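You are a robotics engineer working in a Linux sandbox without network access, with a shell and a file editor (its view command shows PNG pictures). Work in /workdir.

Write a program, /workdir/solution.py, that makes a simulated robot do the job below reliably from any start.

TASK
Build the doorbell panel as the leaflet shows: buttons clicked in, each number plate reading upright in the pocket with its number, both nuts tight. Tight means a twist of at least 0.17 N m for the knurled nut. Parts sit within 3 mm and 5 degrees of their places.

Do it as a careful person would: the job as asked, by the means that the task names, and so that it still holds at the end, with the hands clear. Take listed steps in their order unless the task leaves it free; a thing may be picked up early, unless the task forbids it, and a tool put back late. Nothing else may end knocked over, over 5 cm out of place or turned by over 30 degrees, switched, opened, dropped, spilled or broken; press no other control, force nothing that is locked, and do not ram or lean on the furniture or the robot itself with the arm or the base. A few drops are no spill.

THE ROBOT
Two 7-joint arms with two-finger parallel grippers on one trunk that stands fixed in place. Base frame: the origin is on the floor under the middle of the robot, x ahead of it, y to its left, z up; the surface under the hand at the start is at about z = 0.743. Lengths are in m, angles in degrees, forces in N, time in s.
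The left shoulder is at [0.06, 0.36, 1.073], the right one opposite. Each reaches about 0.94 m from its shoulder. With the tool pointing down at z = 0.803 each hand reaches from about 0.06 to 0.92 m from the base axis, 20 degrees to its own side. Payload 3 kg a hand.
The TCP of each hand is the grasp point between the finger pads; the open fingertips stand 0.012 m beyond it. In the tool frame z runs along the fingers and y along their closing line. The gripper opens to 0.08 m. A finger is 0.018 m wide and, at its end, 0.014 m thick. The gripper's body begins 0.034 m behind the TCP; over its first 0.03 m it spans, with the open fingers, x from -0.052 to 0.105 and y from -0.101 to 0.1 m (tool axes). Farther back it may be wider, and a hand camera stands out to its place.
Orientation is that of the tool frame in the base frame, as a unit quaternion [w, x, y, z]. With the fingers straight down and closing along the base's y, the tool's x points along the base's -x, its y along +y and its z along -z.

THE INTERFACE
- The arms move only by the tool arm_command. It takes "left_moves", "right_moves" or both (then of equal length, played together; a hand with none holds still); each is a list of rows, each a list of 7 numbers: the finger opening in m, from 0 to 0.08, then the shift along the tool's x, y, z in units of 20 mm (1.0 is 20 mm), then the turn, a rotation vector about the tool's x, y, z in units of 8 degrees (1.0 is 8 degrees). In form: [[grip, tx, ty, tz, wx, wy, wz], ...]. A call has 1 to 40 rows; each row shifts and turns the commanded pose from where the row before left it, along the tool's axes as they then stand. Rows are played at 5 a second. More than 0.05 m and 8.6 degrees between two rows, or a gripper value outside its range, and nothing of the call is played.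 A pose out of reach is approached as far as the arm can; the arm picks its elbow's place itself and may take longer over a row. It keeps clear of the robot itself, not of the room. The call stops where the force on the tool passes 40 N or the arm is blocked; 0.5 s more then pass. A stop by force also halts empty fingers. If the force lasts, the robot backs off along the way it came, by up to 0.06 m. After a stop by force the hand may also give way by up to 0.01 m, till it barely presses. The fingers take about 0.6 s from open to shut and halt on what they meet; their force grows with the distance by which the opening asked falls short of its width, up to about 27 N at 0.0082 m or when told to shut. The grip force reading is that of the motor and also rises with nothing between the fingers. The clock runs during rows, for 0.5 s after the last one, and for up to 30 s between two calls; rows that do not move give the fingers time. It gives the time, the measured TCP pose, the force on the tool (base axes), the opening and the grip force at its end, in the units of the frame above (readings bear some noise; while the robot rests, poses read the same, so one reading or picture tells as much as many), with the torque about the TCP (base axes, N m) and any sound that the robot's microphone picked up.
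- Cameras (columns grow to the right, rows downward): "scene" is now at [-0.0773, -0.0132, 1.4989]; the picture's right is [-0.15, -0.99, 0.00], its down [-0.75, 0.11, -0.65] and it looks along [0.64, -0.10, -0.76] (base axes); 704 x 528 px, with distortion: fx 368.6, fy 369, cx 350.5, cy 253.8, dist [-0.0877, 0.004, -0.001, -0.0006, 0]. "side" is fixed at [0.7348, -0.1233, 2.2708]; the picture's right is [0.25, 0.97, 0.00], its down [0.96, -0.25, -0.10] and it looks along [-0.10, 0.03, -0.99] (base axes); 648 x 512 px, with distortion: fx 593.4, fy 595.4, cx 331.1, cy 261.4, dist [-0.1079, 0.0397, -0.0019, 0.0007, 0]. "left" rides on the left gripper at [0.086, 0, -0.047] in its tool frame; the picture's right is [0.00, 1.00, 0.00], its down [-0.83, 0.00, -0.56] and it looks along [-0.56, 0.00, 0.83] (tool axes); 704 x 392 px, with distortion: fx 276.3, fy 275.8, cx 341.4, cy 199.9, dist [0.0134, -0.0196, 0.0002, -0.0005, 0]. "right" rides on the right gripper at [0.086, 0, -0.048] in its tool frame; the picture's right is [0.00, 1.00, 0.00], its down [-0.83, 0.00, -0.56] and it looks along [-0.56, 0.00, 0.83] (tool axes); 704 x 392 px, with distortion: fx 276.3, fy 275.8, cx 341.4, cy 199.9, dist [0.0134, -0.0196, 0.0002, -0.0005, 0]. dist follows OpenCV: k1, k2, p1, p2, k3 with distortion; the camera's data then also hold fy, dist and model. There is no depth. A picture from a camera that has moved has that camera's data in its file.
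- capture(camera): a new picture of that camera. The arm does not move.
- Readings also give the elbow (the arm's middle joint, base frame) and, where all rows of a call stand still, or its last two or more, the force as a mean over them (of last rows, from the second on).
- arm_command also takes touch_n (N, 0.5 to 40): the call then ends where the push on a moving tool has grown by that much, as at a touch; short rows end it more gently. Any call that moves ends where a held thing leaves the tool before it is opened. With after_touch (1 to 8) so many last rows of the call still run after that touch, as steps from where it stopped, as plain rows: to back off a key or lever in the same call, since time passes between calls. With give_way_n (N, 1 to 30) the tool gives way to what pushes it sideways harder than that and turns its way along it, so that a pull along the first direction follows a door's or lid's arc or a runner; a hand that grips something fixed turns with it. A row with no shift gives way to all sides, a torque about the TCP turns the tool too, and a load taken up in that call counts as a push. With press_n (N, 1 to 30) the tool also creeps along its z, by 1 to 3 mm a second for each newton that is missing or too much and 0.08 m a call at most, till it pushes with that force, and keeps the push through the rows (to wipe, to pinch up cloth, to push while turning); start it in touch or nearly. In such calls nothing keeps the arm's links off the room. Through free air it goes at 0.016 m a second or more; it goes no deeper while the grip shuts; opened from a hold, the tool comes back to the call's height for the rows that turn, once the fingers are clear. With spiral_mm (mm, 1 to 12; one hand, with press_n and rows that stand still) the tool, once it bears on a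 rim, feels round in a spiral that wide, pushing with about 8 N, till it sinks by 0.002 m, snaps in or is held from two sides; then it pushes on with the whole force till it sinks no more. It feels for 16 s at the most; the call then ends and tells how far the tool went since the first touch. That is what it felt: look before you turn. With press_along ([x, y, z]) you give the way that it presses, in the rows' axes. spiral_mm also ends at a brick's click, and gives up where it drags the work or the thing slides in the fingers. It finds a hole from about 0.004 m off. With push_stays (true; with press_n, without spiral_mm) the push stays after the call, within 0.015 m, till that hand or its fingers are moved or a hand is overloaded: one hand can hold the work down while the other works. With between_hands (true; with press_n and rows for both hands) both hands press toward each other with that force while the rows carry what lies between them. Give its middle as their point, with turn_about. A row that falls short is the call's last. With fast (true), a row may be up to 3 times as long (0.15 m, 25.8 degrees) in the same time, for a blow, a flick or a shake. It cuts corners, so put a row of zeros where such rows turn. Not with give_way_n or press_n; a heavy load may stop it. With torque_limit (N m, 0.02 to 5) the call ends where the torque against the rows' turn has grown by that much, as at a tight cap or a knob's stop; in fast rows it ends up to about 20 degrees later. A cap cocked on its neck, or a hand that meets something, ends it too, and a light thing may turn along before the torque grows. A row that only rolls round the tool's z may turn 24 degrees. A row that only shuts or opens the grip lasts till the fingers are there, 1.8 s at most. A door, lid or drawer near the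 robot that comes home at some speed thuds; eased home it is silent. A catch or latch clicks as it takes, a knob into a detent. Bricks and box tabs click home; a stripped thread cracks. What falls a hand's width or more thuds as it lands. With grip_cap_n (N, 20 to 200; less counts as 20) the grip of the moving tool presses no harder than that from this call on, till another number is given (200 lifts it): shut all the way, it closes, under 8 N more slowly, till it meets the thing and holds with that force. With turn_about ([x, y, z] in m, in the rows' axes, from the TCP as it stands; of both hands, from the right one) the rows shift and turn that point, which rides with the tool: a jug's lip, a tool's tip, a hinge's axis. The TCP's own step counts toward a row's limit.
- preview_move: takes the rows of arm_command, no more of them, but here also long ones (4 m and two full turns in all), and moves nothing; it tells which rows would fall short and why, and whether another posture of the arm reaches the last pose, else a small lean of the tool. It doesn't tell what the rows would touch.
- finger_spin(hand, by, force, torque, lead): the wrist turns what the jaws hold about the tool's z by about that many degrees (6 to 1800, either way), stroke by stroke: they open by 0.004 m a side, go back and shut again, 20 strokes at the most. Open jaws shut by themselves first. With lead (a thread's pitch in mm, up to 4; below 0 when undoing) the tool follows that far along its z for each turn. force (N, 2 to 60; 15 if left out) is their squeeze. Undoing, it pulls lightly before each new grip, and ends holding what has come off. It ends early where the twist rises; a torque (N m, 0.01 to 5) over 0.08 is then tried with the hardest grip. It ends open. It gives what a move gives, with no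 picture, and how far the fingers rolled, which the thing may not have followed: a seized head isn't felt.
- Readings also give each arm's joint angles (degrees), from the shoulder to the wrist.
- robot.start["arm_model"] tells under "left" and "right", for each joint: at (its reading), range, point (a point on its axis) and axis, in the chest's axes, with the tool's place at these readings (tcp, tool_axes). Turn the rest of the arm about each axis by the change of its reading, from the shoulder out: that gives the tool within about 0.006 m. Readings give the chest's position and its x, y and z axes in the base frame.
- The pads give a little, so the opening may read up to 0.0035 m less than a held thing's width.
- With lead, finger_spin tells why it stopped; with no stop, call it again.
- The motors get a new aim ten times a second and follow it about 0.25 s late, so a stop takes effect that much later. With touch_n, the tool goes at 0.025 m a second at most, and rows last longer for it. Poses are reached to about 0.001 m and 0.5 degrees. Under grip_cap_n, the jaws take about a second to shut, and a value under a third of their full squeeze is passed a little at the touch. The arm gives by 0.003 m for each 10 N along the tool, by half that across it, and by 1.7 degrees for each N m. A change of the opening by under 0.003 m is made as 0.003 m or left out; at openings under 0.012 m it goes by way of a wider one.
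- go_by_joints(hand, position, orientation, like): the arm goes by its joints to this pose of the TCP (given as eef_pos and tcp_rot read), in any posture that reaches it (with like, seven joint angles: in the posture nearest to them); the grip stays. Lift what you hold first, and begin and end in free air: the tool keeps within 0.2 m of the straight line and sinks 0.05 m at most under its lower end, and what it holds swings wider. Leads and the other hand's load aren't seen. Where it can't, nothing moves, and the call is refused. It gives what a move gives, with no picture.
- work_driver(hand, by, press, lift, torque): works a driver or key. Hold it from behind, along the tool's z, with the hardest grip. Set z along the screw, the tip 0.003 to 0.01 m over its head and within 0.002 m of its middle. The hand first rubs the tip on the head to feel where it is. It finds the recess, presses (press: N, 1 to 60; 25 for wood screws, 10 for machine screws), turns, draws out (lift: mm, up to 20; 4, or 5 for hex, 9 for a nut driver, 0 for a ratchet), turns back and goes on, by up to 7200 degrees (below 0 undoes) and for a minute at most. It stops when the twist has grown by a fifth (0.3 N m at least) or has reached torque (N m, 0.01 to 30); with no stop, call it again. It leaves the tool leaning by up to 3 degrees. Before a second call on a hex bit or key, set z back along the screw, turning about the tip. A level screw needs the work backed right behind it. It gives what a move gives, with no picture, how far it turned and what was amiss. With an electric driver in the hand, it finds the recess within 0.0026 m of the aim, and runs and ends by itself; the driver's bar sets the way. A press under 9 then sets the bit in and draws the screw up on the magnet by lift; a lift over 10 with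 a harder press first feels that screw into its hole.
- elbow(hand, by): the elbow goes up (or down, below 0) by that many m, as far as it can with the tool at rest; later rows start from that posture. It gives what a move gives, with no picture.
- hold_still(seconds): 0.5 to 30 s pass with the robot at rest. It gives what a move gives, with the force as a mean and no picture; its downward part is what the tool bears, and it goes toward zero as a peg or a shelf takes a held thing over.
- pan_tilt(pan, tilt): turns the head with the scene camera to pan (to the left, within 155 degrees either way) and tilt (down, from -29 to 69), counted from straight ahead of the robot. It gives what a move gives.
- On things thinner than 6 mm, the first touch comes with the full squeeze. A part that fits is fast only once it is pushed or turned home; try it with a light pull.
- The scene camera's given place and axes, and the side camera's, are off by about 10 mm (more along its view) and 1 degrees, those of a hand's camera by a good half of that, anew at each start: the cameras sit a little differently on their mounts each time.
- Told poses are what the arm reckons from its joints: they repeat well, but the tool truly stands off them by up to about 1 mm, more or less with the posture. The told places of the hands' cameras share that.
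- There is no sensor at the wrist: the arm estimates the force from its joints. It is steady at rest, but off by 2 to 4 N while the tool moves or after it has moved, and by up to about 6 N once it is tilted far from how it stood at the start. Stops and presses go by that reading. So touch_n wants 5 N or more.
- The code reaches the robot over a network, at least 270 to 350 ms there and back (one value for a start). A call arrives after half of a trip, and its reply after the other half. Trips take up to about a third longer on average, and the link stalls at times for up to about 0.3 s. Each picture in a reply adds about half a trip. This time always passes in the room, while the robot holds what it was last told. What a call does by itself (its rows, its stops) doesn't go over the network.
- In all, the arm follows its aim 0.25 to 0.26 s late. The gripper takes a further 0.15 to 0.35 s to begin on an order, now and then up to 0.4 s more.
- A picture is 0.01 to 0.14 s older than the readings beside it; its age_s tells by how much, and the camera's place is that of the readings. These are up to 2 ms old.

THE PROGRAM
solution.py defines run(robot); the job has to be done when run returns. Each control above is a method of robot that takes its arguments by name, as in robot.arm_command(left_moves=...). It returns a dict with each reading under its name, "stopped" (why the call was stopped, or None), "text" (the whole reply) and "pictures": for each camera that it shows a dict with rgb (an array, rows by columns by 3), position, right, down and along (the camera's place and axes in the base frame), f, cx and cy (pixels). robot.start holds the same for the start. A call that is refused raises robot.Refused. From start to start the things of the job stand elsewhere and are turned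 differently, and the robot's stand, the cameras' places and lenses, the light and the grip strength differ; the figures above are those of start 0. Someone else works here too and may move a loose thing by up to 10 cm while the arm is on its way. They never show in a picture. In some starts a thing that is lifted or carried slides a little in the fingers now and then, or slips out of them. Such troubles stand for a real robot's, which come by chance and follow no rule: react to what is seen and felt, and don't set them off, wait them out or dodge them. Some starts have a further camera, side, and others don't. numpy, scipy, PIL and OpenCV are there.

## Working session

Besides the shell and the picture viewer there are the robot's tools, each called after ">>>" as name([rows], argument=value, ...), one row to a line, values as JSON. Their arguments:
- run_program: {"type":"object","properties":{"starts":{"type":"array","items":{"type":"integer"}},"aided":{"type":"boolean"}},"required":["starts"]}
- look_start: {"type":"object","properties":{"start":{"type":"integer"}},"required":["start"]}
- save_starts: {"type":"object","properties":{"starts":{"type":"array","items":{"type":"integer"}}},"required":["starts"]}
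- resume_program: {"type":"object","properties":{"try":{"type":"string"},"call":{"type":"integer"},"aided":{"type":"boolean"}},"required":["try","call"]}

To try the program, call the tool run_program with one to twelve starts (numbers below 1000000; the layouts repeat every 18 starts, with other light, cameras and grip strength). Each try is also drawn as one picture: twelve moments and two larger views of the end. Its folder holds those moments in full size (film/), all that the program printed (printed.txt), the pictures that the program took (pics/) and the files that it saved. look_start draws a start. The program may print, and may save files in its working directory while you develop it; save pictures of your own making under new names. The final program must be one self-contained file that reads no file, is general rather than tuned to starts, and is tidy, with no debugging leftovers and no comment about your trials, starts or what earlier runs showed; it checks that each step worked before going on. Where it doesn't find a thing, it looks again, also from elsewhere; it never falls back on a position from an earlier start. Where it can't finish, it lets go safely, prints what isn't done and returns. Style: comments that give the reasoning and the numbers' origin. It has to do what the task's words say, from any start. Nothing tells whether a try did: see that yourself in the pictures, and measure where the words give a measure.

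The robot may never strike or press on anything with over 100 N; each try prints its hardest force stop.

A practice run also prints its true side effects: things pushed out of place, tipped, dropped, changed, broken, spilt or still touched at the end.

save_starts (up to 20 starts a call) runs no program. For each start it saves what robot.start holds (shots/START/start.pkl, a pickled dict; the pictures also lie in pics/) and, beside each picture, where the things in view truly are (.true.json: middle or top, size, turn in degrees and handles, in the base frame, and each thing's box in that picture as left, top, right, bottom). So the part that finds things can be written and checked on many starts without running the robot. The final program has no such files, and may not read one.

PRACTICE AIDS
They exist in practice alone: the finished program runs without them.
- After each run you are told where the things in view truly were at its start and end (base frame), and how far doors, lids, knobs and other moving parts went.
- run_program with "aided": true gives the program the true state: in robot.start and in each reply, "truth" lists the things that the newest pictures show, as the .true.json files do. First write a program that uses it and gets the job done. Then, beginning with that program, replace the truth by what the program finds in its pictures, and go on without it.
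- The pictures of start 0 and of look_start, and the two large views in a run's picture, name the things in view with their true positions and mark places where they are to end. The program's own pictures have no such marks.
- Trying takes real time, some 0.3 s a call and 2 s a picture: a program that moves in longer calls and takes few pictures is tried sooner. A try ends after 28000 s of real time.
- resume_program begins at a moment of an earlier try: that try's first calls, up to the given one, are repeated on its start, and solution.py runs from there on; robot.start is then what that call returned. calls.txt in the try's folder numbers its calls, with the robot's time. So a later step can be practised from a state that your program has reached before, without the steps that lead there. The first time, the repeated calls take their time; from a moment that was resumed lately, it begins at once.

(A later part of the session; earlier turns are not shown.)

```bash
cd /workdir && cat src/50_plan.py src/45_motion.py
```

```text
# ======================================================================================
# Choosing grasps, and places to set a part down
# ======================================================================================

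APPROACH = 28 * MM  # a grasp begins this far back along the fingers
STAGE = np.array([0.03, -0.15])  # the free strip of mat before the panel, which both arms reach


class Move:
    """One carry: the arm, the tool's pose and opening for the grasp, and whether it ends in the seat."""

    def __init__(self, arm, grasp, opening, direct, cost=0.0):
        self.arm, self.grasp, self.opening, self.direct, self.cost = arm, grasp, opening, direct, cost


def squared(shape, held):
    """The part's pose in the tool frame once the pads have centred and squared it."""
    handle = held @ pose(shape.handle)
    if shape.round:
        line = unit(Y - held[1, 2] * held[:3, 2])
    else:
        axis = np.argmax(np.abs(held[1, :2]))
        line = held[:3, axis] * np.sign(held[1, axis])
    twist = unit(np.cross(line, Y)) * np.radians(angle_between(line, Y))
    return nudged(handle, np.r_[-handle[1, 3] * Y, twist]) @ pose(-shape.handle)


def hand_clearance(inventory, tools, openings, part):
    """How far the fingers keep from the ground, and the whole hand from all else but the part."""
    body = inventory.clearance(placed(tools, HAND_SPHERES[:, :3]), part) - HAND_SPHERES[:, 3]
    shut = finger_points(0.0)
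    fingers = placed(tools, shut + np.sign(shut[:, 1:2]) * Y * np.reshape(openings, (-1, 1, 1)) / 2)
    return (inventory.room.clearance(fingers).min(1),
            np.minimum(inventory.from_parts(fingers, part).min(1), body.min(1) - MM))


def grasps(inventory, part, upright, offset):
    """Tool poses, openings and costs of the grasps that touch nothing else.

    An upright grasp is one with which the part goes into its place. The others lean about
    the closing line and reach deeper, for righting a part or for getting at a far one.
    """
    shape, frame = part.shape, part.frame
    if shape.round and part.tilt > 1:  # so that its level diameter is among the choices
        level = unit(np.cross(Z, frame[:3, 2]) + 1e-9 * frame[:3, 0])
        frame = pose(part.place, np.c_[level, np.cross(frame[:3, 2], level), frame[:3, 2]])
    sides = np.array(shape.sides[:1] if upright else shape.sides, float)
    side, around, lean, askew, depth, spare = grid(
        np.arange(len(sides)), np.arange(0, 360, 15 if shape.round else 180),
        [0] if upright else [-26, -22, -15, -8, 0, 10, 20, 28, 34, 39, 43], [0] if part.level else [0, 0.5, 1],
        shape.depth + np.array([0, -3] if upright else [3, 0, -3]) * MM, np.array([14, 7]) * MM)
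    closing = rotated(frame, turn(Z, sides[side, 0] + around)[:, :3, 0])
    slope = np.degrees(np.arcsin(np.clip(closing[:, 2], -1, 1)))
    tools = (aim(placed(frame, [shape.handle])[0] + offset, np.degrees(np.arctan2(closing[:, 1], closing[:, 0])))
             @ turn(X, slope * (1 - askew)) @ turn(Y, lean)
             @ shift(np.clip(lean / 7, -4, 4) * MM, 0, depth - TIP))  # the pads' lowest corner goes under the middle
    widths = sides[side, 1] * MM
    costs = (np.abs(slope * askew) / 8 + np.abs(slope) / 30 + (depth.max() - depth) / (2.5 * MM)
             + (spare < 10 * MM) * 0.6 + np.abs(lean) / 100)

    keep = np.flatnonzero((np.abs(slope) < 35) & (np.abs(slope * askew) < 20) & ((askew == 0) | (np.abs(slope) > 8)))
    tools, widths, openings, costs = tools[keep], widths[keep], (widths + spare)[keep], costs[keep]
    ground, others = np.min([hand_clearance(inventory, tools @ shift(z=-back), gaps, part) for back, gaps in
                             ((0, widths), (0, openings), (APPROACH / 2, openings))], 0)
    clear = (ground > 0.8 * MM) & (others > 1.5 * MM)
    return tools[clear], openings[clear], (costs + np.maximum(6 * MM - others, 0) / (3 * MM))[clear]


def reachable_grasps(arm, inventory, part, upright, extra_cost=None, offset=0.0):
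    """Yields the grasps that the arm can make, the best first: tool pose, opening, cost."""
    tools, openings, costs = grasps(inventory, part, upright, offset)
    costs = costs + RANDOM.random(len(costs)) * max(part.troubles - 1, 0)  # so as not to fail the same way again
    costs = costs + np.abs(wrapped(heading(tools) - arm.easy_heading(part.place))) / 180
    if extra_cost and len(tools):
        costs = costs + extra_cost(tools)
    order = np.argsort(costs)
    for first in range(0, len(order), 100):
        chunk = order[first:first + 100]
        leeway = np.minimum(arm.leeway(tools[chunk]), arm.leeway(tools[chunk] @ shift(z=-APPROACH)))
        cramped = costs[chunk] + np.maximum(12 * MM - leeway, 0) / (12 * MM)
        for index in np.argsort(cramped):
            if leeway[index] > 3 * MM:
                yield tools[chunk[index]], openings[chunk[index]], cramped[index]


def seat_pose(arm, inventory, part, held, seat):
    """The tool's pose with the held part in its seat, or None."""
    shape = part.shape
    tools = seat @ turn(Z, np.arange(0, 360, 15) if shape.round else [0]) @ inverse(held)
    others = hand_clearance(inventory, tools, (shape.sides[0][1] + 4) * MM, part)[1]
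    costs = np.maximum(5 * MM - others, 0) / MM + np.abs(wrapped(heading(tools) - arm.easy_heading(seat[:3, 3]))) / 90
    return arm.first_fit(tools[others > 0], costs[others > 0], 3 * MM)


def direct_move(arm, inventory, part, seat):
    """A move that takes the part straight to its seat, or None."""
    if part.tilt < 3:
        for grasp, opening, _ in itertools.islice(reachable_grasps(arm, inventory, part, True), 8):
            if seat_pose(arm, inventory, part, inverse(grasp) @ part.frame, seat) is not None:
                return Move(arm, grasp, opening, True)
    return None


# The camera side of the hand clears the mat down to about -26 degrees, the other up to 43.
RELEASE_PITCHES = np.array([-27, -24, -21, -18, -12, -6, 0, 10, 20, 28, 34, 39])


def landing(shape, frames):
    """The tilt at which parts that are let go in these poses come to rest, and their fall to it."""
    falls = angle_between(rotated(frames, shape.rests[:, 2, :3]), Z)
    rest_tilts = angle_between(shape.rests[:, 2, :3], Z)
    if shape.round:
        falls = np.abs(angle_between(frames[..., :3, 2], Z)[..., None] - rest_tilts)
    else:  # a plate lies on either of two opposite sides alike
        falls = np.minimum(falls, angle_between(rotated(frames @ turn(Z, 180), shape.rests[:, 2, :3]), Z))
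    rest = np.where(falls[..., 0] < shape.self_righting, 0, np.argmin(falls + 360 * (rest_tilts < 1), -1))
    return rest_tilts[rest], np.take_along_axis(falls, rest[..., None], -1)[..., 0]


def landing_cost(shape, frames):
    tilt, fall = landing(shape, frames)
    return tilt / 12 + (fall / 16) ** 2 + 20 * (fall > 38)


def free_spots(inventory, part):
    """Places on the mat with room for the part and for the fingers around it."""
    spots = plane(MAT[0] + 0.045, MAT[1] - 0.045, 0.025, MAT_Z + 0.05).reshape(-1, 3)
    room = np.minimum(box_distance(spots, (*-PANEL_HALF, -1), (*PANEL_HALF, 1)),
                      inventory.from_parts(spots - 0.045 * Z, part, 0.2))
    needed = min(part.shape.radius + 0.035, 0.15)
    return spots[room >= min(needed, np.sort(room)[-6])]


def set_down_pose(arm, inventory, part, held):
    """The tool's pose for setting the held part on the mat, as nearly upright as may be, and its cost."""
    shape = part.shape
    outcomes = landing_cost(shape, aim((0, 0, 0), 0, RELEASE_PITCHES) @ held)
    spots = free_spots(inventory, part)
    spot, yaw, pitch = grid(np.arange(len(spots)), np.arange(-180, 180, 20),
                            np.flatnonzero(outcomes < outcomes.min() + 9))
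    tools = aim(spots[spot], yaw, RELEASE_PITCHES[pitch])
    askew = 0 if shape.round else angle_between((tools @ held)[:, :3, 0], X) / (40 if shape is FACE_PLATE else 300)
    awkward = length(spots[:, :2] - STAGE) / 0.12 + (2 * arm.strain(spots) + arm.other.strain(spots)) / 0.05
    costs = (outcomes[pitch] + awkward[spot] + askew
             + np.abs(wrapped(yaw - arm.easy_heading(spots[spot]))) / 300)
    order = np.argsort(costs)
    for first in range(0, min(len(order), 6000), 300):
        chunk = order[first:first + 300]
        frames = lowered(shape, tools[chunk] @ held)
        goals = frames @ inverse(held)
        ground, others = hand_clearance(inventory, goals, OPEN, part)
        good = (ground > 0.3 * MM) & (others > 3 * MM) & inside(placed(frames, shape.hull), MAT, 0.03).all(1)
        good &= (ground_height(placed(frames, shape.skin)) < 0).all(1)
        if good.any():
            good[good] = np.minimum(arm.leeway(goals[good]), arm.leeway(shift(z=0.05) @ goals[good]) / 4) > 3 * MM
        # One that will still lie tipped has to point where a leaning hand can get at its top.
        tipped_over = good & (landing(shape, frames)[0] > 0)
        if tipped_over.any():
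            tops = frames[tipped_over, :3, 2]
            again = aim(frames[tipped_over, :3, 3] + 12 * MM * Z, np.degrees(np.arctan2(-tops[:, 0], tops[:, 1])), 39)
            good[tipped_over] = (arm.leeway(again) > 3 * MM) & (hand_clearance(inventory, again, OPEN, part)[1] > 3 * MM)
        if good.any():
            return goals[good][0], costs[chunk][good][0]
    return None, np.inf


def staging_move(arm, inventory, part):
    """The best move that sets the part on the mat for another grasp, or None."""
    def best_landing(tools):
        frames = aim((0, 0, 0), 0, RELEASE_PITCHES[1:]) @ (inverse(tools) @ part.frame)[:, None]
        return landing_cost(part.shape, frames).min(1)

    # At the end of the arm's reach, or close to something else, it is gripped off its middle.
    ways = rotated(turn(Z, [0, 90, -90, 180]), [unit((arm.shoulder - part.place) * [1, 1, 0])])[:, 0]
    moves = []
    for offset in [0 * X, *(3.5 * MM * ways), *(8 * MM * ways if part.shape.radius > 20 * MM else [])]:
        options = reachable_grasps(arm, inventory, part, False, best_landing, offset)
        for grasp, opening, cost in itertools.islice(options, 4):
            goal, more = set_down_pose(arm, inventory, part, squared(part.shape, inverse(grasp) @ part.frame))
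            if goal is not None:
                cost += more - best_landing(grasp[None])[0] + length(offset) / MM
                moves.append(Move(arm, grasp, opening, False, cost))
        if moves:
            return min(moves, key=lambda move: move.cost)
    return None
def heading(tool):
    """The yaw that aim() would have been given for this pose."""
    local = tool @ inverse(DOWN)
    return np.degrees(np.arctan2(local[..., 1, 0] - local[..., 0, 1], local[..., 0, 0] + local[..., 1, 1]))


def blend(start, goal, share, spin=0.0):
    """Poses on the straight way from start to goal, which turns by spin about the vertical."""
    share = np.asarray(share, float)
    lean = rotation_vector(inverse(start) @ turn(Z, -spin) @ goal)
    poses = turn(Z, spin * share) @ start @ turn(lean, np.degrees(share))
    poses[..., :3, 3] = start[:3, 3] + share[..., None] * (goal[:3, 3] - start[:3, 3])
    return poses


def steps(start, goal, speed, spin=0.0):
    """The way from start to goal as one pose for each row."""
    lean = apart(turn(Z, spin) @ start, goal)[1]
    rows = max(apart(start, goal)[0] / (speed * ROW_TIME), (abs(spin) + lean) / ROW_TURN)
    rows = int(np.ceil(rows - 1e-3))
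    return blend(start, goal, np.arange(1, rows + 1) / rows, spin) if rows else np.zeros((0, 4, 4))


def through(poses):
    return np.concatenate([steps(a, b, CARRY_SPEED) for a, b in zip(poses, poses[1:])])


ROW_TIME, ROW_TURN, MOST_ROWS = 0.2, 8.4, 40
FREE_SPEED, CARRY_SPEED, CLOSE_SPEED = 0.22, 0.14, 0.05  # m/s
CRUISE = 45 * MM  # the lowest point of a travelling hand: above all that stands on the panel
HOP = -6 * MM  # the same for a short way beside the panel: above the loose parts
TUCK = 40  # degrees of the third joint that take the elbow away from the walls
CAMERA = np.array([0.086, 0, -0.047])  # in the tool frame
SIGHT = unit(np.array([-0.42, 0, 0.907]))  # toward the middle of the picture's part without fingers


class Arm:
    """One arm with its hand camera. Its methods take and give poses in the panel's frame."""

    def __init__(self, robot, side, room, panel):
        self.robot, self.side, self.room = robot, side, room
        self.kinematics = Kinematics(robot.start, side)
        self.calibration = Calibration(panel)
        self.reading = robot.start
        self.commanded = self.told  # base frame
        self.mount = inverse(self.told) @ View(robot.start["pictures"][side]).told
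        self.grip = OPEN
        self.part = None  # what it holds
        self.other = None
        self.ready = False  # till it is calibrated
        self.rest = None  # the posture in which it waits while the other arm works

    # ---- Readings ----

    def read(self, name):
        return np.array(self.reading[f"{self.side}_{name}"], float)

    @property
    def told(self):
        return pose(self.read("eef_pos"), Rotation.from_quat(np.roll(self.read("tcp_rot"), -1)).as_matrix())

    @property
    def panel(self):
        return self.calibration.panel

    @property
    def tool(self):
        return inverse(self.panel) @ self.told

    @property
    def aimed(self):
        return inverse(self.panel) @ self.commanded

    @property
    def shoulder(self):
        return placed(inverse(self.panel), self.kinematics.points)[0]

    @property
    def load(self):
        """Points on what it holds, in the tool frame."""
        return placed(self.part.held, self.part.shape.hull) if self.part else np.zeros((0, 3))

    def look(self):
        view = View(self.robot.capture(camera=self.side)["pictures"][self.side])
        view.told_tool, view.gap = view.told @ inverse(self.mount), float(self.read("finger_gap"))
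        self.calibration.apply(view)
        return view

    # ---- Planning ----

    def easy_heading(self, place):
        """The tool's heading at a place that leaves the wrist in the middle of its range."""
        out = place - self.shoulder
        return np.degrees(np.arctan2(-out[..., 0], out[..., 1]))

    def strain(self, places):
        """How far the places lie outside the ring in which the arm is neither folded nor stretched."""
        radius = length((places - self.shoulder)[..., :2])
        return np.abs(radius - np.clip(radius, 0.42, 0.72)) * self.ready

    def spheres(self, joints):
        centres, radii = self.kinematics.spheres(joints)
        return placed(inverse(self.panel), centres), radii

    def room_around(self, joints, reached, berth=0.04):
        """How far each posture keeps from the room and the resting other arm; -1 out of reach."""
        result = np.full(len(joints), -1.0)
        if reached.any():
            centres, radii = self.spheres(joints[reached])
            nearest = self.room.clearance(centres)
            if self.other.rest is not None:
                others, sizes = self.other.spheres(self.other.rest)
                large = sizes > 0.02  # grown by the berth, these cover the other gripper too
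                nearest = np.minimum(nearest, (length(centres[:, :, None] - others[large]) - sizes[large]).min(2) - berth)
            result[reached] = (nearest - radii).min(1)
        return result

    def leeway(self, goals):
        """The room around the arm at each pose, with the elbow tucked in where that helps."""
        result = self.room_around(*self.kinematics.solve(self.panel @ goals), 0.08)
        for tuck in (TUCK, -TUCK):
            tight = (result > -0.08) & (result < 0.03)
            if tight.any():
                tucked = self.room_around(*self.kinematics.solve(self.panel @ goals[tight], tuck), 0.08)
                result[tight] = np.maximum(result[tight], tucked)
        return result

    def first_fit(self, goals, costs, margin):
        """The cheapest of the poses that the arm reaches with that much leeway, or None."""
        for chunk in np.array_split(np.argsort(costs), len(goals) // 120 + 1):
            good = chunk[self.leeway(goals[chunk]) > margin] if len(chunk) else []
            if len(good):
                return goals[good[0]]
        return None

    def lowest(self, tools):
        """Height of the lowest point of the hand and its load."""
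        tips = placed(tools, np.r_[finger_points(self.read("finger_gap")), self.load])[..., 2]
        body = placed(tools, HAND_SPHERES[:, :3])[..., 2] - HAND_SPHERES[:, 3]
        return np.minimum(tips.min(-1), body.min(-1))

    def viewpoint(self, target, distance, yaw=0.0, pitch=25.0, roll=0.0):
        """The reachable pose that comes nearest to this way of looking at the target."""
        farther, turned, pitched, rolled = grid([1, 1.25, 1.6], np.arange(-80, 81, 20),
                                                np.arange(-60, 31, 10), np.arange(-45, 46, 15))
        goals = (aim(target, yaw + turned, pitch + pitched, roll + rolled)
                 @ pose(-CAMERA - distance * farther[:, None] * SIGHT))
        costs = ((farther - 1) / 0.4) ** 2 + (turned / 40) ** 2 + (pitched / 25) ** 2 + (rolled / 25) ** 2
        high = (self.lowest(goals) > 0.03) & (goals[:, 2, 2] < -0.6)
        return self.first_fit(goals[high], costs[high], self.room.margin)

    def way_up(self, tool):
        """Three poses that lead up to cruising height, first out from under what hangs above."""
        low, high = (shift(z=max(0.0, height - self.lowest(tool))) @ tool for height in (HOP, CRUISE))
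        inward = shift(-np.sign(tool[0, 3]) * np.array([0, 0.025, 0.05, 0.08]))
        *leeways, here = self.leeway(np.array([*(inward @ high), tool]))
        inward = inward[np.argmax(np.array(leeways) >= min(here - MM, self.room.margin))]
        return [low, inward @ low, inward @ high]

    def routes(self, goal):
        """Ways to the goal, the shortest first: up, across by way of open space, and down.

        Each is a first leg, a posture to take after it (or None), and a second leg.
        """
        speed = CARRY_SPEED if self.part else FREE_SPEED
        start = self.aimed
        rise, fall = [start, *self.way_up(start)], [goal, *self.way_up(goal)][::-1]
        # The wrist's range is under a full turn, so it decides which way round to go.
        change = self.kinematics.solve(self.panel @ goal[None])[0][0] - self.read("joint angles")
        by_joints = (change[0] + change[2]) * self.kinematics.axes[0, 2] + change[6] * self.kinematics.axes[6, 2]
        likely = by_joints + wrapped(heading(goal) - heading(start) - by_joints)
        hub = np.array([np.clip(self.shoulder[0], -0.2, 0.2), max(self.shoulder[1] + 0.4, -0.3), 0.12])
        hub[1] = max(hub[1], -0.12) if self.part else hub[1]  # a load stays over the bench
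        detours = (0, 0), (0.25, 1), (0.5, 0), (0.55, 1), (0.85, 0.2), (1, 1)
        for spin, (pull, sideways) in itertools.product((likely, likely - np.copysign(360, likely)), detours):
            near, far = (blend(end, aim(hub + (1 - sideways) * (end[:3, 3] - hub) * X, heading(end)), pull)
                         for end in (rise[-1], fall[0]))
            up, across = np.concatenate([through(rise), steps(rise[-1], near, speed)]), steps(near, far, speed, spin)
            down = np.concatenate([steps(far, fall[0], speed), through(fall), goal[None]])
            yield np.concatenate([up, across]), None, down
            for tuck in (0, TUCK, -TUCK):
                postures, reached = self.kinematics.solve(self.panel @ np.array([far, near]), tuck)
                if reached[0]:
                    yield np.concatenate([up, across]), postures[0], down
                if reached[1]:
                    yield up, postures[1], np.concatenate([across, down])

    def route(self, goal, onward, drift):
        """The first way that is clear, together with the poses that are to follow it."""
        joints = self.read("joint angles")
        here = self.room_around(joints[None], np.array([True]))[0]
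        there = self.leeway(np.array([goal, *onward])).min()
        best = -np.inf, None
        for first, posture, second in self.routes(goal):
            early = self.kinematics.follow(joints, self.panel @ np.array([self.aimed, *first]))
            late = self.kinematics.follow(early[0][-1] if posture is None else posture,
                                          self.panel @ np.array([*second, *onward]))
            # Near its ends a way can't be roomier than they are.
            spare = min(self.room_around(*early).min() - min(self.room.margin, here - MM, there - MM),
                        self.room_around(*late).min() - min(self.room.margin, max(there - MM, 3 * MM)))
            aloft = np.concatenate([first, second])
            aloft = aloft[self.lowest(aloft) > CRUISE - MM]
            if self.part and len(aloft):
                spare = min(spare, self.room.clearance(placed(aloft, self.load)).min() - 15 * MM)
            if spare > best[0]: why = (here, there, spare, early, late) #dev
            drifted = posture is None and abs(late[0][-1, 2]) > drift
            if spare >= 0 and not drifted:
                return first, posture, second
            if spare > best[0]:
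                best = spare, (first, posture, second)
        if best[0] < -max(min(self.room.margin, here, there) - 2 * MM, MM):
            log('NOWAY here %.3f there %.3f spare %.3f' % why[:3], culprit(self, *why[3]), '|', culprit(self, *why[4]), 'from', self.aimed[:3, 3], 'to', goal[:3, 3], joints.round(), [self.kinematics.solve(self.panel @ goal[None], t)[0][0].round() for t in (0, TUCK, -TUCK)], heading(self.aimed), heading(goal)) #dev
            raise Trouble(f"the {self.side} arm finds no clear way")
        return best[1]

    # ---- Moving ----

    def call(self, control, **arguments):
        """Runs a control after which the commanded pose is the measured one. Returns why it was stopped."""
        self.reading = getattr(self.robot, control)(**arguments)
        self.commanded = self.told
        if self.part:
            self.part.frame = self.tool @ self.part.held
            if self.read("finger_gap") < 8 * MM or "left the tool" in (self.reading["stopped"] or ""):
                lost, self.part = self.part, None
                raise Trouble(f"the {lost.shape.name} slipped out of the fingers")
        return self.reading["stopped"]

    def send(self, rows, **options):
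        return self.call("arm_command", **{f"{self.side}_moves": [[self.grip, *map(float, row)] for row in rows]}, **options)

    def play(self, poses, **options):
        """Moves through the poses, one to a row. Returns why it was stopped, or None."""
        for first in range(0, len(poses), MOST_ROWS - 1):
            # Rows are relative, so the first one makes up for what the last call was off by.
            chunk = np.array([self.told, self.commanded, *(self.panel @ poses[first:first + MOST_ROWS - 1])])
            moves = inverse(chunk[:-1]) @ chunk[1:]
            stop = self.send(np.c_[moves[:, :3, 3] / (20 * MM), np.degrees(rotation_vector(moves)) / 8], **options)
            if stop:
                return stop
            distance, angle = apart(self.told, chunk[-1])
            if distance > 6 * MM or angle > 2.5:
                return "it fell short"
            self.commanded = chunk[-1]
        return None

    def glide(self, goal, speed=CLOSE_SPEED, **options):
        """Goes straight to the goal. Returns why it was stopped, or None."""
        return self.play(np.concatenate([steps(self.aimed, goal, speed), goal[None]]), **options)

        self.grip, aimed = float(np.clip(opening, 0, OPEN)), self.commanded
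        if not self.send(np.zeros((1, 6))):
            self.commanded = aimed

    def rise(self, height, **options):
        return self.glide(shift(z=height) @ self.aimed, **options)

    def take_posture(self, joints):
        """Swings the elbow while the tool stays where it is."""
        goal = self.commanded
        quaternion = np.roll(Rotation.from_matrix(goal[:3, :3]).as_quat(), 1)
        try:
            return self.call("go_by_joints", hand=self.side, position=goal[:3, 3].tolist(),
                             orientation=quaternion.tolist(), like=joints.tolist())
        except self.robot.Refused as refusal:
            return str(refusal)

    def go(self, goal, *onward):
        """Goes to the goal through free air, in a posture that also suits the onward poses."""
        # The elbow is put back up once it has drifted, since the calibration holds best there.
        for drift in (30 if onward else TUCK + 15, 90, 90):
            first, posture, second = self.route(goal, onward, drift)
            if posture is None:
                stop = self.play(np.concatenate([first, second]))
            else:
                stop = self.play(first) or self.take_posture(posture) or self.play(second)
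            if not stop:
                return
        raise Trouble(f"the {self.side} arm didn't get there: {stop}")

    def travel(self, goal, *onward):
        self.other.park()
        self.go(goal, *onward)

    def choose_rest(self):
        """A posture drawn back to the arm's own side, as far as the walls allow."""
        outward = 1 if self.side == "left" else -1
        swing, radius = grid(np.arange(-20, 46, 5), [0.34, 0.40])
        goals = (pose(self.kinematics.points[0]) @ turn(Z, outward * swing - 90)
                 @ aim(np.c_[0 * radius, radius, 0 * radius - 0.05]))
        joints, reached = self.kinematics.solve(goals)
        room = self.room_around(joints, reached)
        best = np.argmin(100 * radius - swing + 3000 * np.maximum(0.06 - room, 0))
        self.rest = joints[best] if room[best] > 0.02 else self.read("joint angles")

    def park(self):
        goal = self.kinematics.forward(self.rest)[0]
        if apart(self.told, goal)[0] > 0.03:
            self.go(inverse(self.panel) @ goal)
```

```bash
cd /workdir && cat src/40_arm.py src/36_bench.py src/32_fit.py
```

```text
# ======================================================================================
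# The room and the arms
# ======================================================================================

# Furniture as boxes (low corner, high corner). The walls and the letter boxes (with their
# knobs) stand 8 mm and more proud of where the pictures put them.
FURNITURE = [
    ((*BENCH[0], BENCH_Z - 0.06), (*BENCH[1], BENCH_Z)),
    ((*MAT[0], BENCH_Z - 0.01), (*MAT[1], MAT_Z)),
    ((*-PANEL_HALF, MAT_Z - 0.01), (*PANEL_HALF, 0.0)),
    ((0.410, 0.200, BENCH_Z), (0.610, 0.450, BENCH_Z + 0.04)),  # two cloths
    ((-0.480, 0.320, BENCH_Z), (-0.180, 0.515, BENCH_Z + 0.08)),
    ((0.558, -0.348, 0.135), (1.0, 0.230, 0.750)),  # letter boxes
    ((0.546, 0.045, 0.180), (1.0, 0.090, 0.620)),  # their two columns of knobs
    ((0.546, -0.222, 0.180), (1.0, -0.177, 0.620)),
    ((0.740, -2.0, -1.0), (1.5, 1.0, 2.0)),  # right wall
    ((-1.5, -2.0, -1.0), (-0.610, 1.0, 2.0)),  # left wall
    ((-1.5, -2.0, -1.0), (-0.585, -0.290, 2.0)),  # its door frame
    ((-1.5, -0.600, 0.200), (-0.540, -0.360, 0.360)),  # the door's handle
    ((-1.5, -0.290, 0.420), (-0.570, 0.100, 0.800)),  # switches on the left wall
    ((-1.0, 0.180, 0.580), (1.0, 1.0, 2.0)),  # shelf
] + [((*stud - 3 * MM, -0.01), (*stud + 3 * MM, STUD_TOP)) for stud in STUDS]

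LEAFLET_SIZE = np.array([0.400, 0.290])
LEAFLET_LEAN = 20  # back from upright


class Room:
    """What the arms must keep clear of, apart from the parts."""

    def __init__(self):
        # Till it has been seen, the leaflet is taken to fill all the space behind the tape.
        self.leaflet = None
        self.margin = 40 * MM  # for travel; it shrinks once the panel is measured

    def clearance(self, points):
        nearest = np.full(points.shape[:-1], 1.0)
        flat = points.reshape(-1, 3)
        first, last = flat.min(0) - 0.15, flat.max(0) + 0.15
        for low, high in FURNITURE:
            if np.all(last > low) and np.all(first < high):
                nearest = np.minimum(nearest, box_distance(points, low, high))
        width, height = LEAFLET_SIZE
        frame, half = self.leaflet, width / 2 + 10 * MM
        if frame is None:
            frame, half = shift(y=TAPE[1, 1]) @ turn(X, -LEAFLET_LEAN), 0.35
        local = placed(inverse(frame), points)
        return np.minimum(nearest, box_distance(local, (-half, -8 * MM, -0.05),
                                                (half, 0.15, height + 10 * MM)))


def finger_points(gap):
    """Points (tool frame) on the pads and the lower stems, close enough to catch a stud."""
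    x, y, z = grid(np.linspace(-1, 1, 4) * FINGER_HALF_WIDTH,
                   np.linspace(0.1 * MM, FINGER_THICKNESS, 3), [TIP, 3 * MM, -6 * MM])
    stem_x, back = grid(np.linspace(-1, 1, 3) * 10 * MM, [0.4, 1.0])
    x, z = np.r_[x, stem_x], np.r_[z, -6 * MM - 22 * MM * back]
    y = np.r_[y, 16 * MM + 12 * MM * back] + gap / 2
    return np.r_[np.c_[x, y, z], np.c_[x, -y, z]]


def hand_spheres():
    """Spheres (x, y, z, radius in the tool frame) that cover gripper, camera and wrist."""
    body = [(x, y, z, 0.014) for x in (-0.020, 0.020) for y in np.linspace(-0.09, 0.09, 9)
            for z in (-0.046, -0.072, -0.098)]
    bulge = [(-0.043, y, -0.043, 0.012) for y in np.linspace(-0.09, 0.09, 7)]
    camera = [(x, y, z, 0.012) for x in (0.075, 0.097) for y in (-0.012, 0.012)
              for z in (-0.042, -0.066)] + [(0.060, 0, -0.085, 0.018)]
    wrist = [(0, 0, z, 0.050) for z in (-0.135, -0.170, -0.207, -0.245)]
    return np.array(body + bulge + camera + wrist + [(-0.060, 0, -0.125, 0.032)])


HAND_SPHERES = hand_spheres()


class Kinematics:
    """One arm's joints, after the robot's own description of them. Base frame."""

    def __init__(self, start, side):
        model = start["arm_model"][side]
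        chest = pose(start["chest position"], np.array(start["chest axes"]).T)
        self.at, self.limits = np.array(model["at"]), np.array(model["range"]) + [4, -4]
        self.limits[3, 0] = 30  # the elbow is straight at 27 degrees
        self.points = placed(chest, model["point"])
        self.axes = unit(rotated(chest, model["axis"]))
        tool_axes = Rotation.from_matrix(np.array(model["tool_axes"]).T).as_matrix()
        self.tool = chest @ pose(model["tcp"], tool_axes)
        self.twists = np.zeros((7, 4, 4))
        self.twists[:, :3, :3] = np.cross(np.eye(3), self.axes[:, None])
        self.twists[:, :3, 3] = np.cross(self.points, self.axes)
        # Spheres on the links: the joint they follow, the centre, the radius. The forearm
        # meets the wrist 0.08 m to one side; both sides are covered.
        upper, elbow, wrist = self.points[2], self.points[3], self.points[4]
        inward = self.axes[5] * (1 if side == "right" else -1)
        self.links = ([(2, upper, 0.07), (4, wrist, 0.058), (4, wrist + 0.08 * inward, 0.055)]
                      + [(3, elbow + s * self.axes[3], 0.065) for s in (-0.055, 0.055)]
                      + [(4, wrist + s * (elbow - wrist) + 0.04 * inward, 0.075) for s in (0.3, 0.6)])

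    def chain(self, joints):
        """How each link has moved from the described posture: 7 poses for each posture."""
        angles = np.radians(joints - self.at)[..., None, None]
        steps = np.eye(4) + np.sin(angles) * self.twists + (1 - np.cos(angles)) * (self.twists @ self.twists)
        for i in range(1, 7):
            steps[..., i, :, :] = steps[..., i - 1, :, :] @ steps[..., i, :, :]
        return steps

    def forward(self, joints):
        """The tool's pose and its Jacobian (6 x 7, for radians)."""
        chain = self.chain(joints)
        tool = chain[..., 6, :, :] @ self.tool
        axes = np.einsum("...jab,jb->...ja", chain[..., :3, :3], self.axes)
        points = np.einsum("...jab,jb->...ja", chain[..., :3, :3], self.points) + chain[..., :3, 3]
        levers = np.cross(axes, tool[..., None, :3, 3] - points)
        return tool, np.swapaxes(np.concatenate([levers, axes], -1), -1, -2)

    def approach(self, joints, goals, moving, rounds):
        """Damped Newton steps of some joints toward the goals: the joints, and which got there."""
        joints = joints.copy()
        for _ in range(rounds):
            tool, jacobian = self.forward(joints)
            spin = 0.5 * np.cross(tool[:, :3, :3], goals[:, :3, :3], axis=1).sum(2)
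            error = np.concatenate([goals[:, :3, 3] - tool[:, :3, 3], spin], 1)
            across = np.swapaxes(jacobian[:, :, moving], 1, 2)
            normal = across @ jacobian[:, :, moving] + 1e-4 * np.eye(len(moving))
            step = np.degrees(np.linalg.solve(normal, across @ error[..., None])[..., 0])
            joints[:, moving] += step / np.maximum(1, np.abs(step).max(1, keepdims=True) / 25)
        return joints, length(error) < 1e-3

    def slack(self, joints):
        """How far the joints stay inside their working range."""
        return np.minimum(joints - self.limits[:, 0], self.limits[:, 1] - joints).min(-1)

    def solve(self, goals, tuck=0.0):
        """Joint angles for a stack of tool poses, and which of them are in reach.

        The third joint is set by tuck: at zero the elbow is up, else it leans to one side.
        """
        out = goals[:, :3, 3] - 0.2 * goals[:, :3, 2] - self.points[0]
        joints = np.tile([0.0, 10, -tuck, 115, 0, 55, 0], (len(goals), 1))
        joints[:, 0] = np.degrees(np.arctan2(out[:, 1], out[:, 0])) * self.axes[0, 2] + tuck
        local = inverse(self.forward(joints)[0]) @ goals
        roll = np.arctan2(local[:, 1, 0] - local[:, 0, 1], local[:, 0, 0] + local[:, 1, 1])
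        joints[:, 6] = np.degrees(roll) * np.sign(self.axes[6] @ self.tool[:3, 2])
        joints, there = self.approach(joints, goals, [0, 1, 3, 4, 5, 6], 14)
        middle = self.limits.mean(1)
        joints = middle + wrapped(joints - middle)
        # Straight moves of the tool get neither to a flipped wrist nor out of a tightly folded elbow.
        return joints, there & (self.slack(joints) > 3) & (np.abs(joints[:, 4]) < 85) & (joints[:, 3] < 164)

    def follow(self, joints, poses):
        """The joint angles along a path, and where it is in reach.

        The robot moves its joints as little as it can, so its posture depends on the way.
        """
        postures, there = [joints[None]], []
        for goal in poses:
            posture, reached = self.approach(postures[-1], goal[None], list(range(7)), 4)
            postures.append(posture)
            there.append(reached[0] and self.slack(posture[0]) > min(0, self.slack(joints) - 6))
        return np.concatenate(postures[1:]), np.array(there)

    def spheres(self, joints):
        """Centres and radii of spheres that cover the arm and the hand without its fingers."""
        chain = self.chain(joints)
        links = [placed(chain[..., joint, :, :], centre[None]) for joint, centre, _ in self.links]
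        hand = placed(chain[..., 6, :, :] @ self.tool, HAND_SPHERES[:, :3])
        return (np.concatenate(links + [hand], -2),
                np.r_[[radius for _, _, radius in self.links], HAND_SPHERES[:, 3]])


class Part:
    def __init__(self, shape, frame):
        self.shape, self.frame = shape, frame
        self.held = None  # its pose in the frame of the tool that grasped it
        self.troubles = 0

    @property
    def place(self):
        return self.frame[:3, 3]

    @property
    def tilt(self):
        return angle_between(self.frame[:3, 2], Z)

    @property
    def level(self):
        """Whether it lies as it can on level ground."""
        return landing(self.shape, self.frame)[1] < 1

    def distance(self, points):
        return self.shape.distance(placed(inverse(self.frame), points))


# The kit, the most distinct kinds first: what is found is blanked out for the kinds after it.
KIT = {FACE_PLATE: 1, **{plate: 1 for plate in PLATES}, SPEAKER: 1, BUTTON: 8, NUT: 2}
POSSIBLE_FIT, GOOD_FIT, SURE_FIT = 0.3, 0.45, 0.7


class Inventory:
    """Where the parts are: loose on the bench, or fitted to the panel."""

    def __init__(self, room):
        self.room, self.loose, self.fitted = room, [], []
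        self.refuted = []  # finds that a closer look didn't bear out
        self.panel = np.eye(4)  # it lies loose on the mat, and a push from the side shifts it

    def move_panel(self, frame):
        for part in self.fitted:
            part.frame = frame @ inverse(self.panel) @ part.frame
        self.panel = frame

    def missing(self, shape):
        return KIT[shape] - sum(part.shape is shape for part in self.loose + self.fitted)

    def from_parts(self, points, skip=None, horizon=0.06):
        """Distance of each point from all parts but one, up to the horizon."""
        nearest = np.full(points.shape[:-1], horizon)
        for part in self.loose + self.fitted:
            near = length(points - part.place) < part.shape.radius + horizon
            if part is not skip and near.any():
                nearest[near] = np.minimum(nearest[near], part.distance(points[near]))
        return nearest

    def clearance(self, points, skip=None):
        return np.minimum(self.room.clearance(points), self.from_parts(points, skip))

    def search(self, views, corners):
        """Looks between the corners for all parts that aren't accounted for."""
        raster = plane(np.maximum(corners[0], BENCH[0] + 8 * MM), np.minimum(corners[1], BENCH[1]), 3 * MM)
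        raster[..., 2] = ground_height(raster) + 8 * MM
        for part in self.loose + self.fitted:
            self.blank(part, views)
        for shape in filter(self.missing, KIT):
            places = [place for place in likely_places(shape, views, raster)
                      if self.clearance(place[None])[0] > 0 and best_views(views, place)]
            fits = []
            for place in places[:self.missing(shape) + 3]:
                frame = locate(shape, place, best_views(views, place))
                doubt = sum(part.shape is shape and part.distance(frame[None, :3, 3])[0] < 10 * MM for part in self.refuted)
                fits.append((quality(shape, frame, best_views(views, place)) - 0.2 * doubt, Part(shape, frame)))
                if sum(goodness > SURE_FIT for goodness, _ in fits) == KIT[shape]:
                    break
            for goodness, part in sorted(fits, key=lambda fit: -fit[0]):
                part.quality = goodness #dev
                log('  find', shape.name, (part.place * 1000).round(), 'tilt %.0f q %.2f' % (part.tilt, goodness), 'need', self.missing(shape), 'free', self.clearance(part.place[None])[0] > 3 * MM) #dev
                if goodness > POSSIBLE_FIT and self.missing(shape) and self.clearance(part.place[None])[0] > 3 * MM:
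                    self.loose.append(part)
                    self.blank(part, views)

    def update_around(self, target, views):
        """Forgets the neighbours of a part that are gone, and looks for newcomers."""
        for part in list(self.loose):
            if part is not target and length(part.place - target.place) < 0.1 + part.shape.radius:
                matching, shown = colour_match(part.shape, part.frame[None], views[-2:])
                if (shown > 0.5 and matching < -0.15 * shown) or target.distance(part.place[None]) < 0:
                    log('gone', part.shape.name, part.place, matching, shown) #dev
                    self.loose.remove(part)
        if any(map(self.missing, KIT)):
            self.search(views, [target.place[:2] - 0.1, target.place[:2] + 0.1])

    @staticmethod
    def blank(part, views):
        for view in views:
            view.blank(placed(part.frame, part.shape.hull))
def edge_matches(shape, frame, view, reach):
    """The part's visible edge points, the pixels they snap to, their normals and weights."""
    points, tangents, trust = shape.visible_edges(placed(inverse(frame), view.eye[None])[0])
    seen = view.sees(placed(frame, points))
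    pixels, normals = view.across(placed(frame, points[seen]), rotated(frame, tangents[seen]))
    pixels, contrast = view.snap(pixels, normals, reach)
    return points[seen], pixels, normals, trust[seen] * np.clip(contrast / 0.08 - 0.15, 0, 1)


def refine(shape, frame, views, spread, reaches=(4, 2.5, 1.5, 1.5)):
    """Moves the part's edges onto the pictures' edges.

    The spread says how far it may shift (m) and turn (degrees) along each of the views' axes.
    """
    spread = np.r_[spread[:3], np.radians(spread[3:])]
    scaled = np.zeros(6)
    for reach in reaches:
        current = nudged(frame, scaled * spread)
        probes = nudged(current, 1e-5 * np.eye(6))
        misses, slopes, weights = [], [], []
        for view in views:
            points, pixels, normals, weight = edge_matches(shape, current, view, reach)
            miss = np.sum((view.project(placed(current, points)) - pixels) * normals, -1)
            probed = np.sum((view.project(placed(probes, points)) - pixels) * normals, -1)
            misses.append(miss)
            slopes.append((probed - miss).T / 1e-5 * spread)
            weights.append(weight)
        misses, slopes, weights = (np.concatenate(each) for each in (misses, slopes, weights))
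        step = np.zeros(6)
        for tolerance in (reach, reach / 2, reach / 3, reach / 3):  # stray edges count ever less
            weighted = slopes.T * (weights / (1 + ((misses + slopes @ step) / tolerance) ** 2))
            step = -np.linalg.solve(weighted @ slopes + np.eye(6), weighted @ misses + scaled)
        scaled += step
    return nudged(frame, scaled * spread)
```

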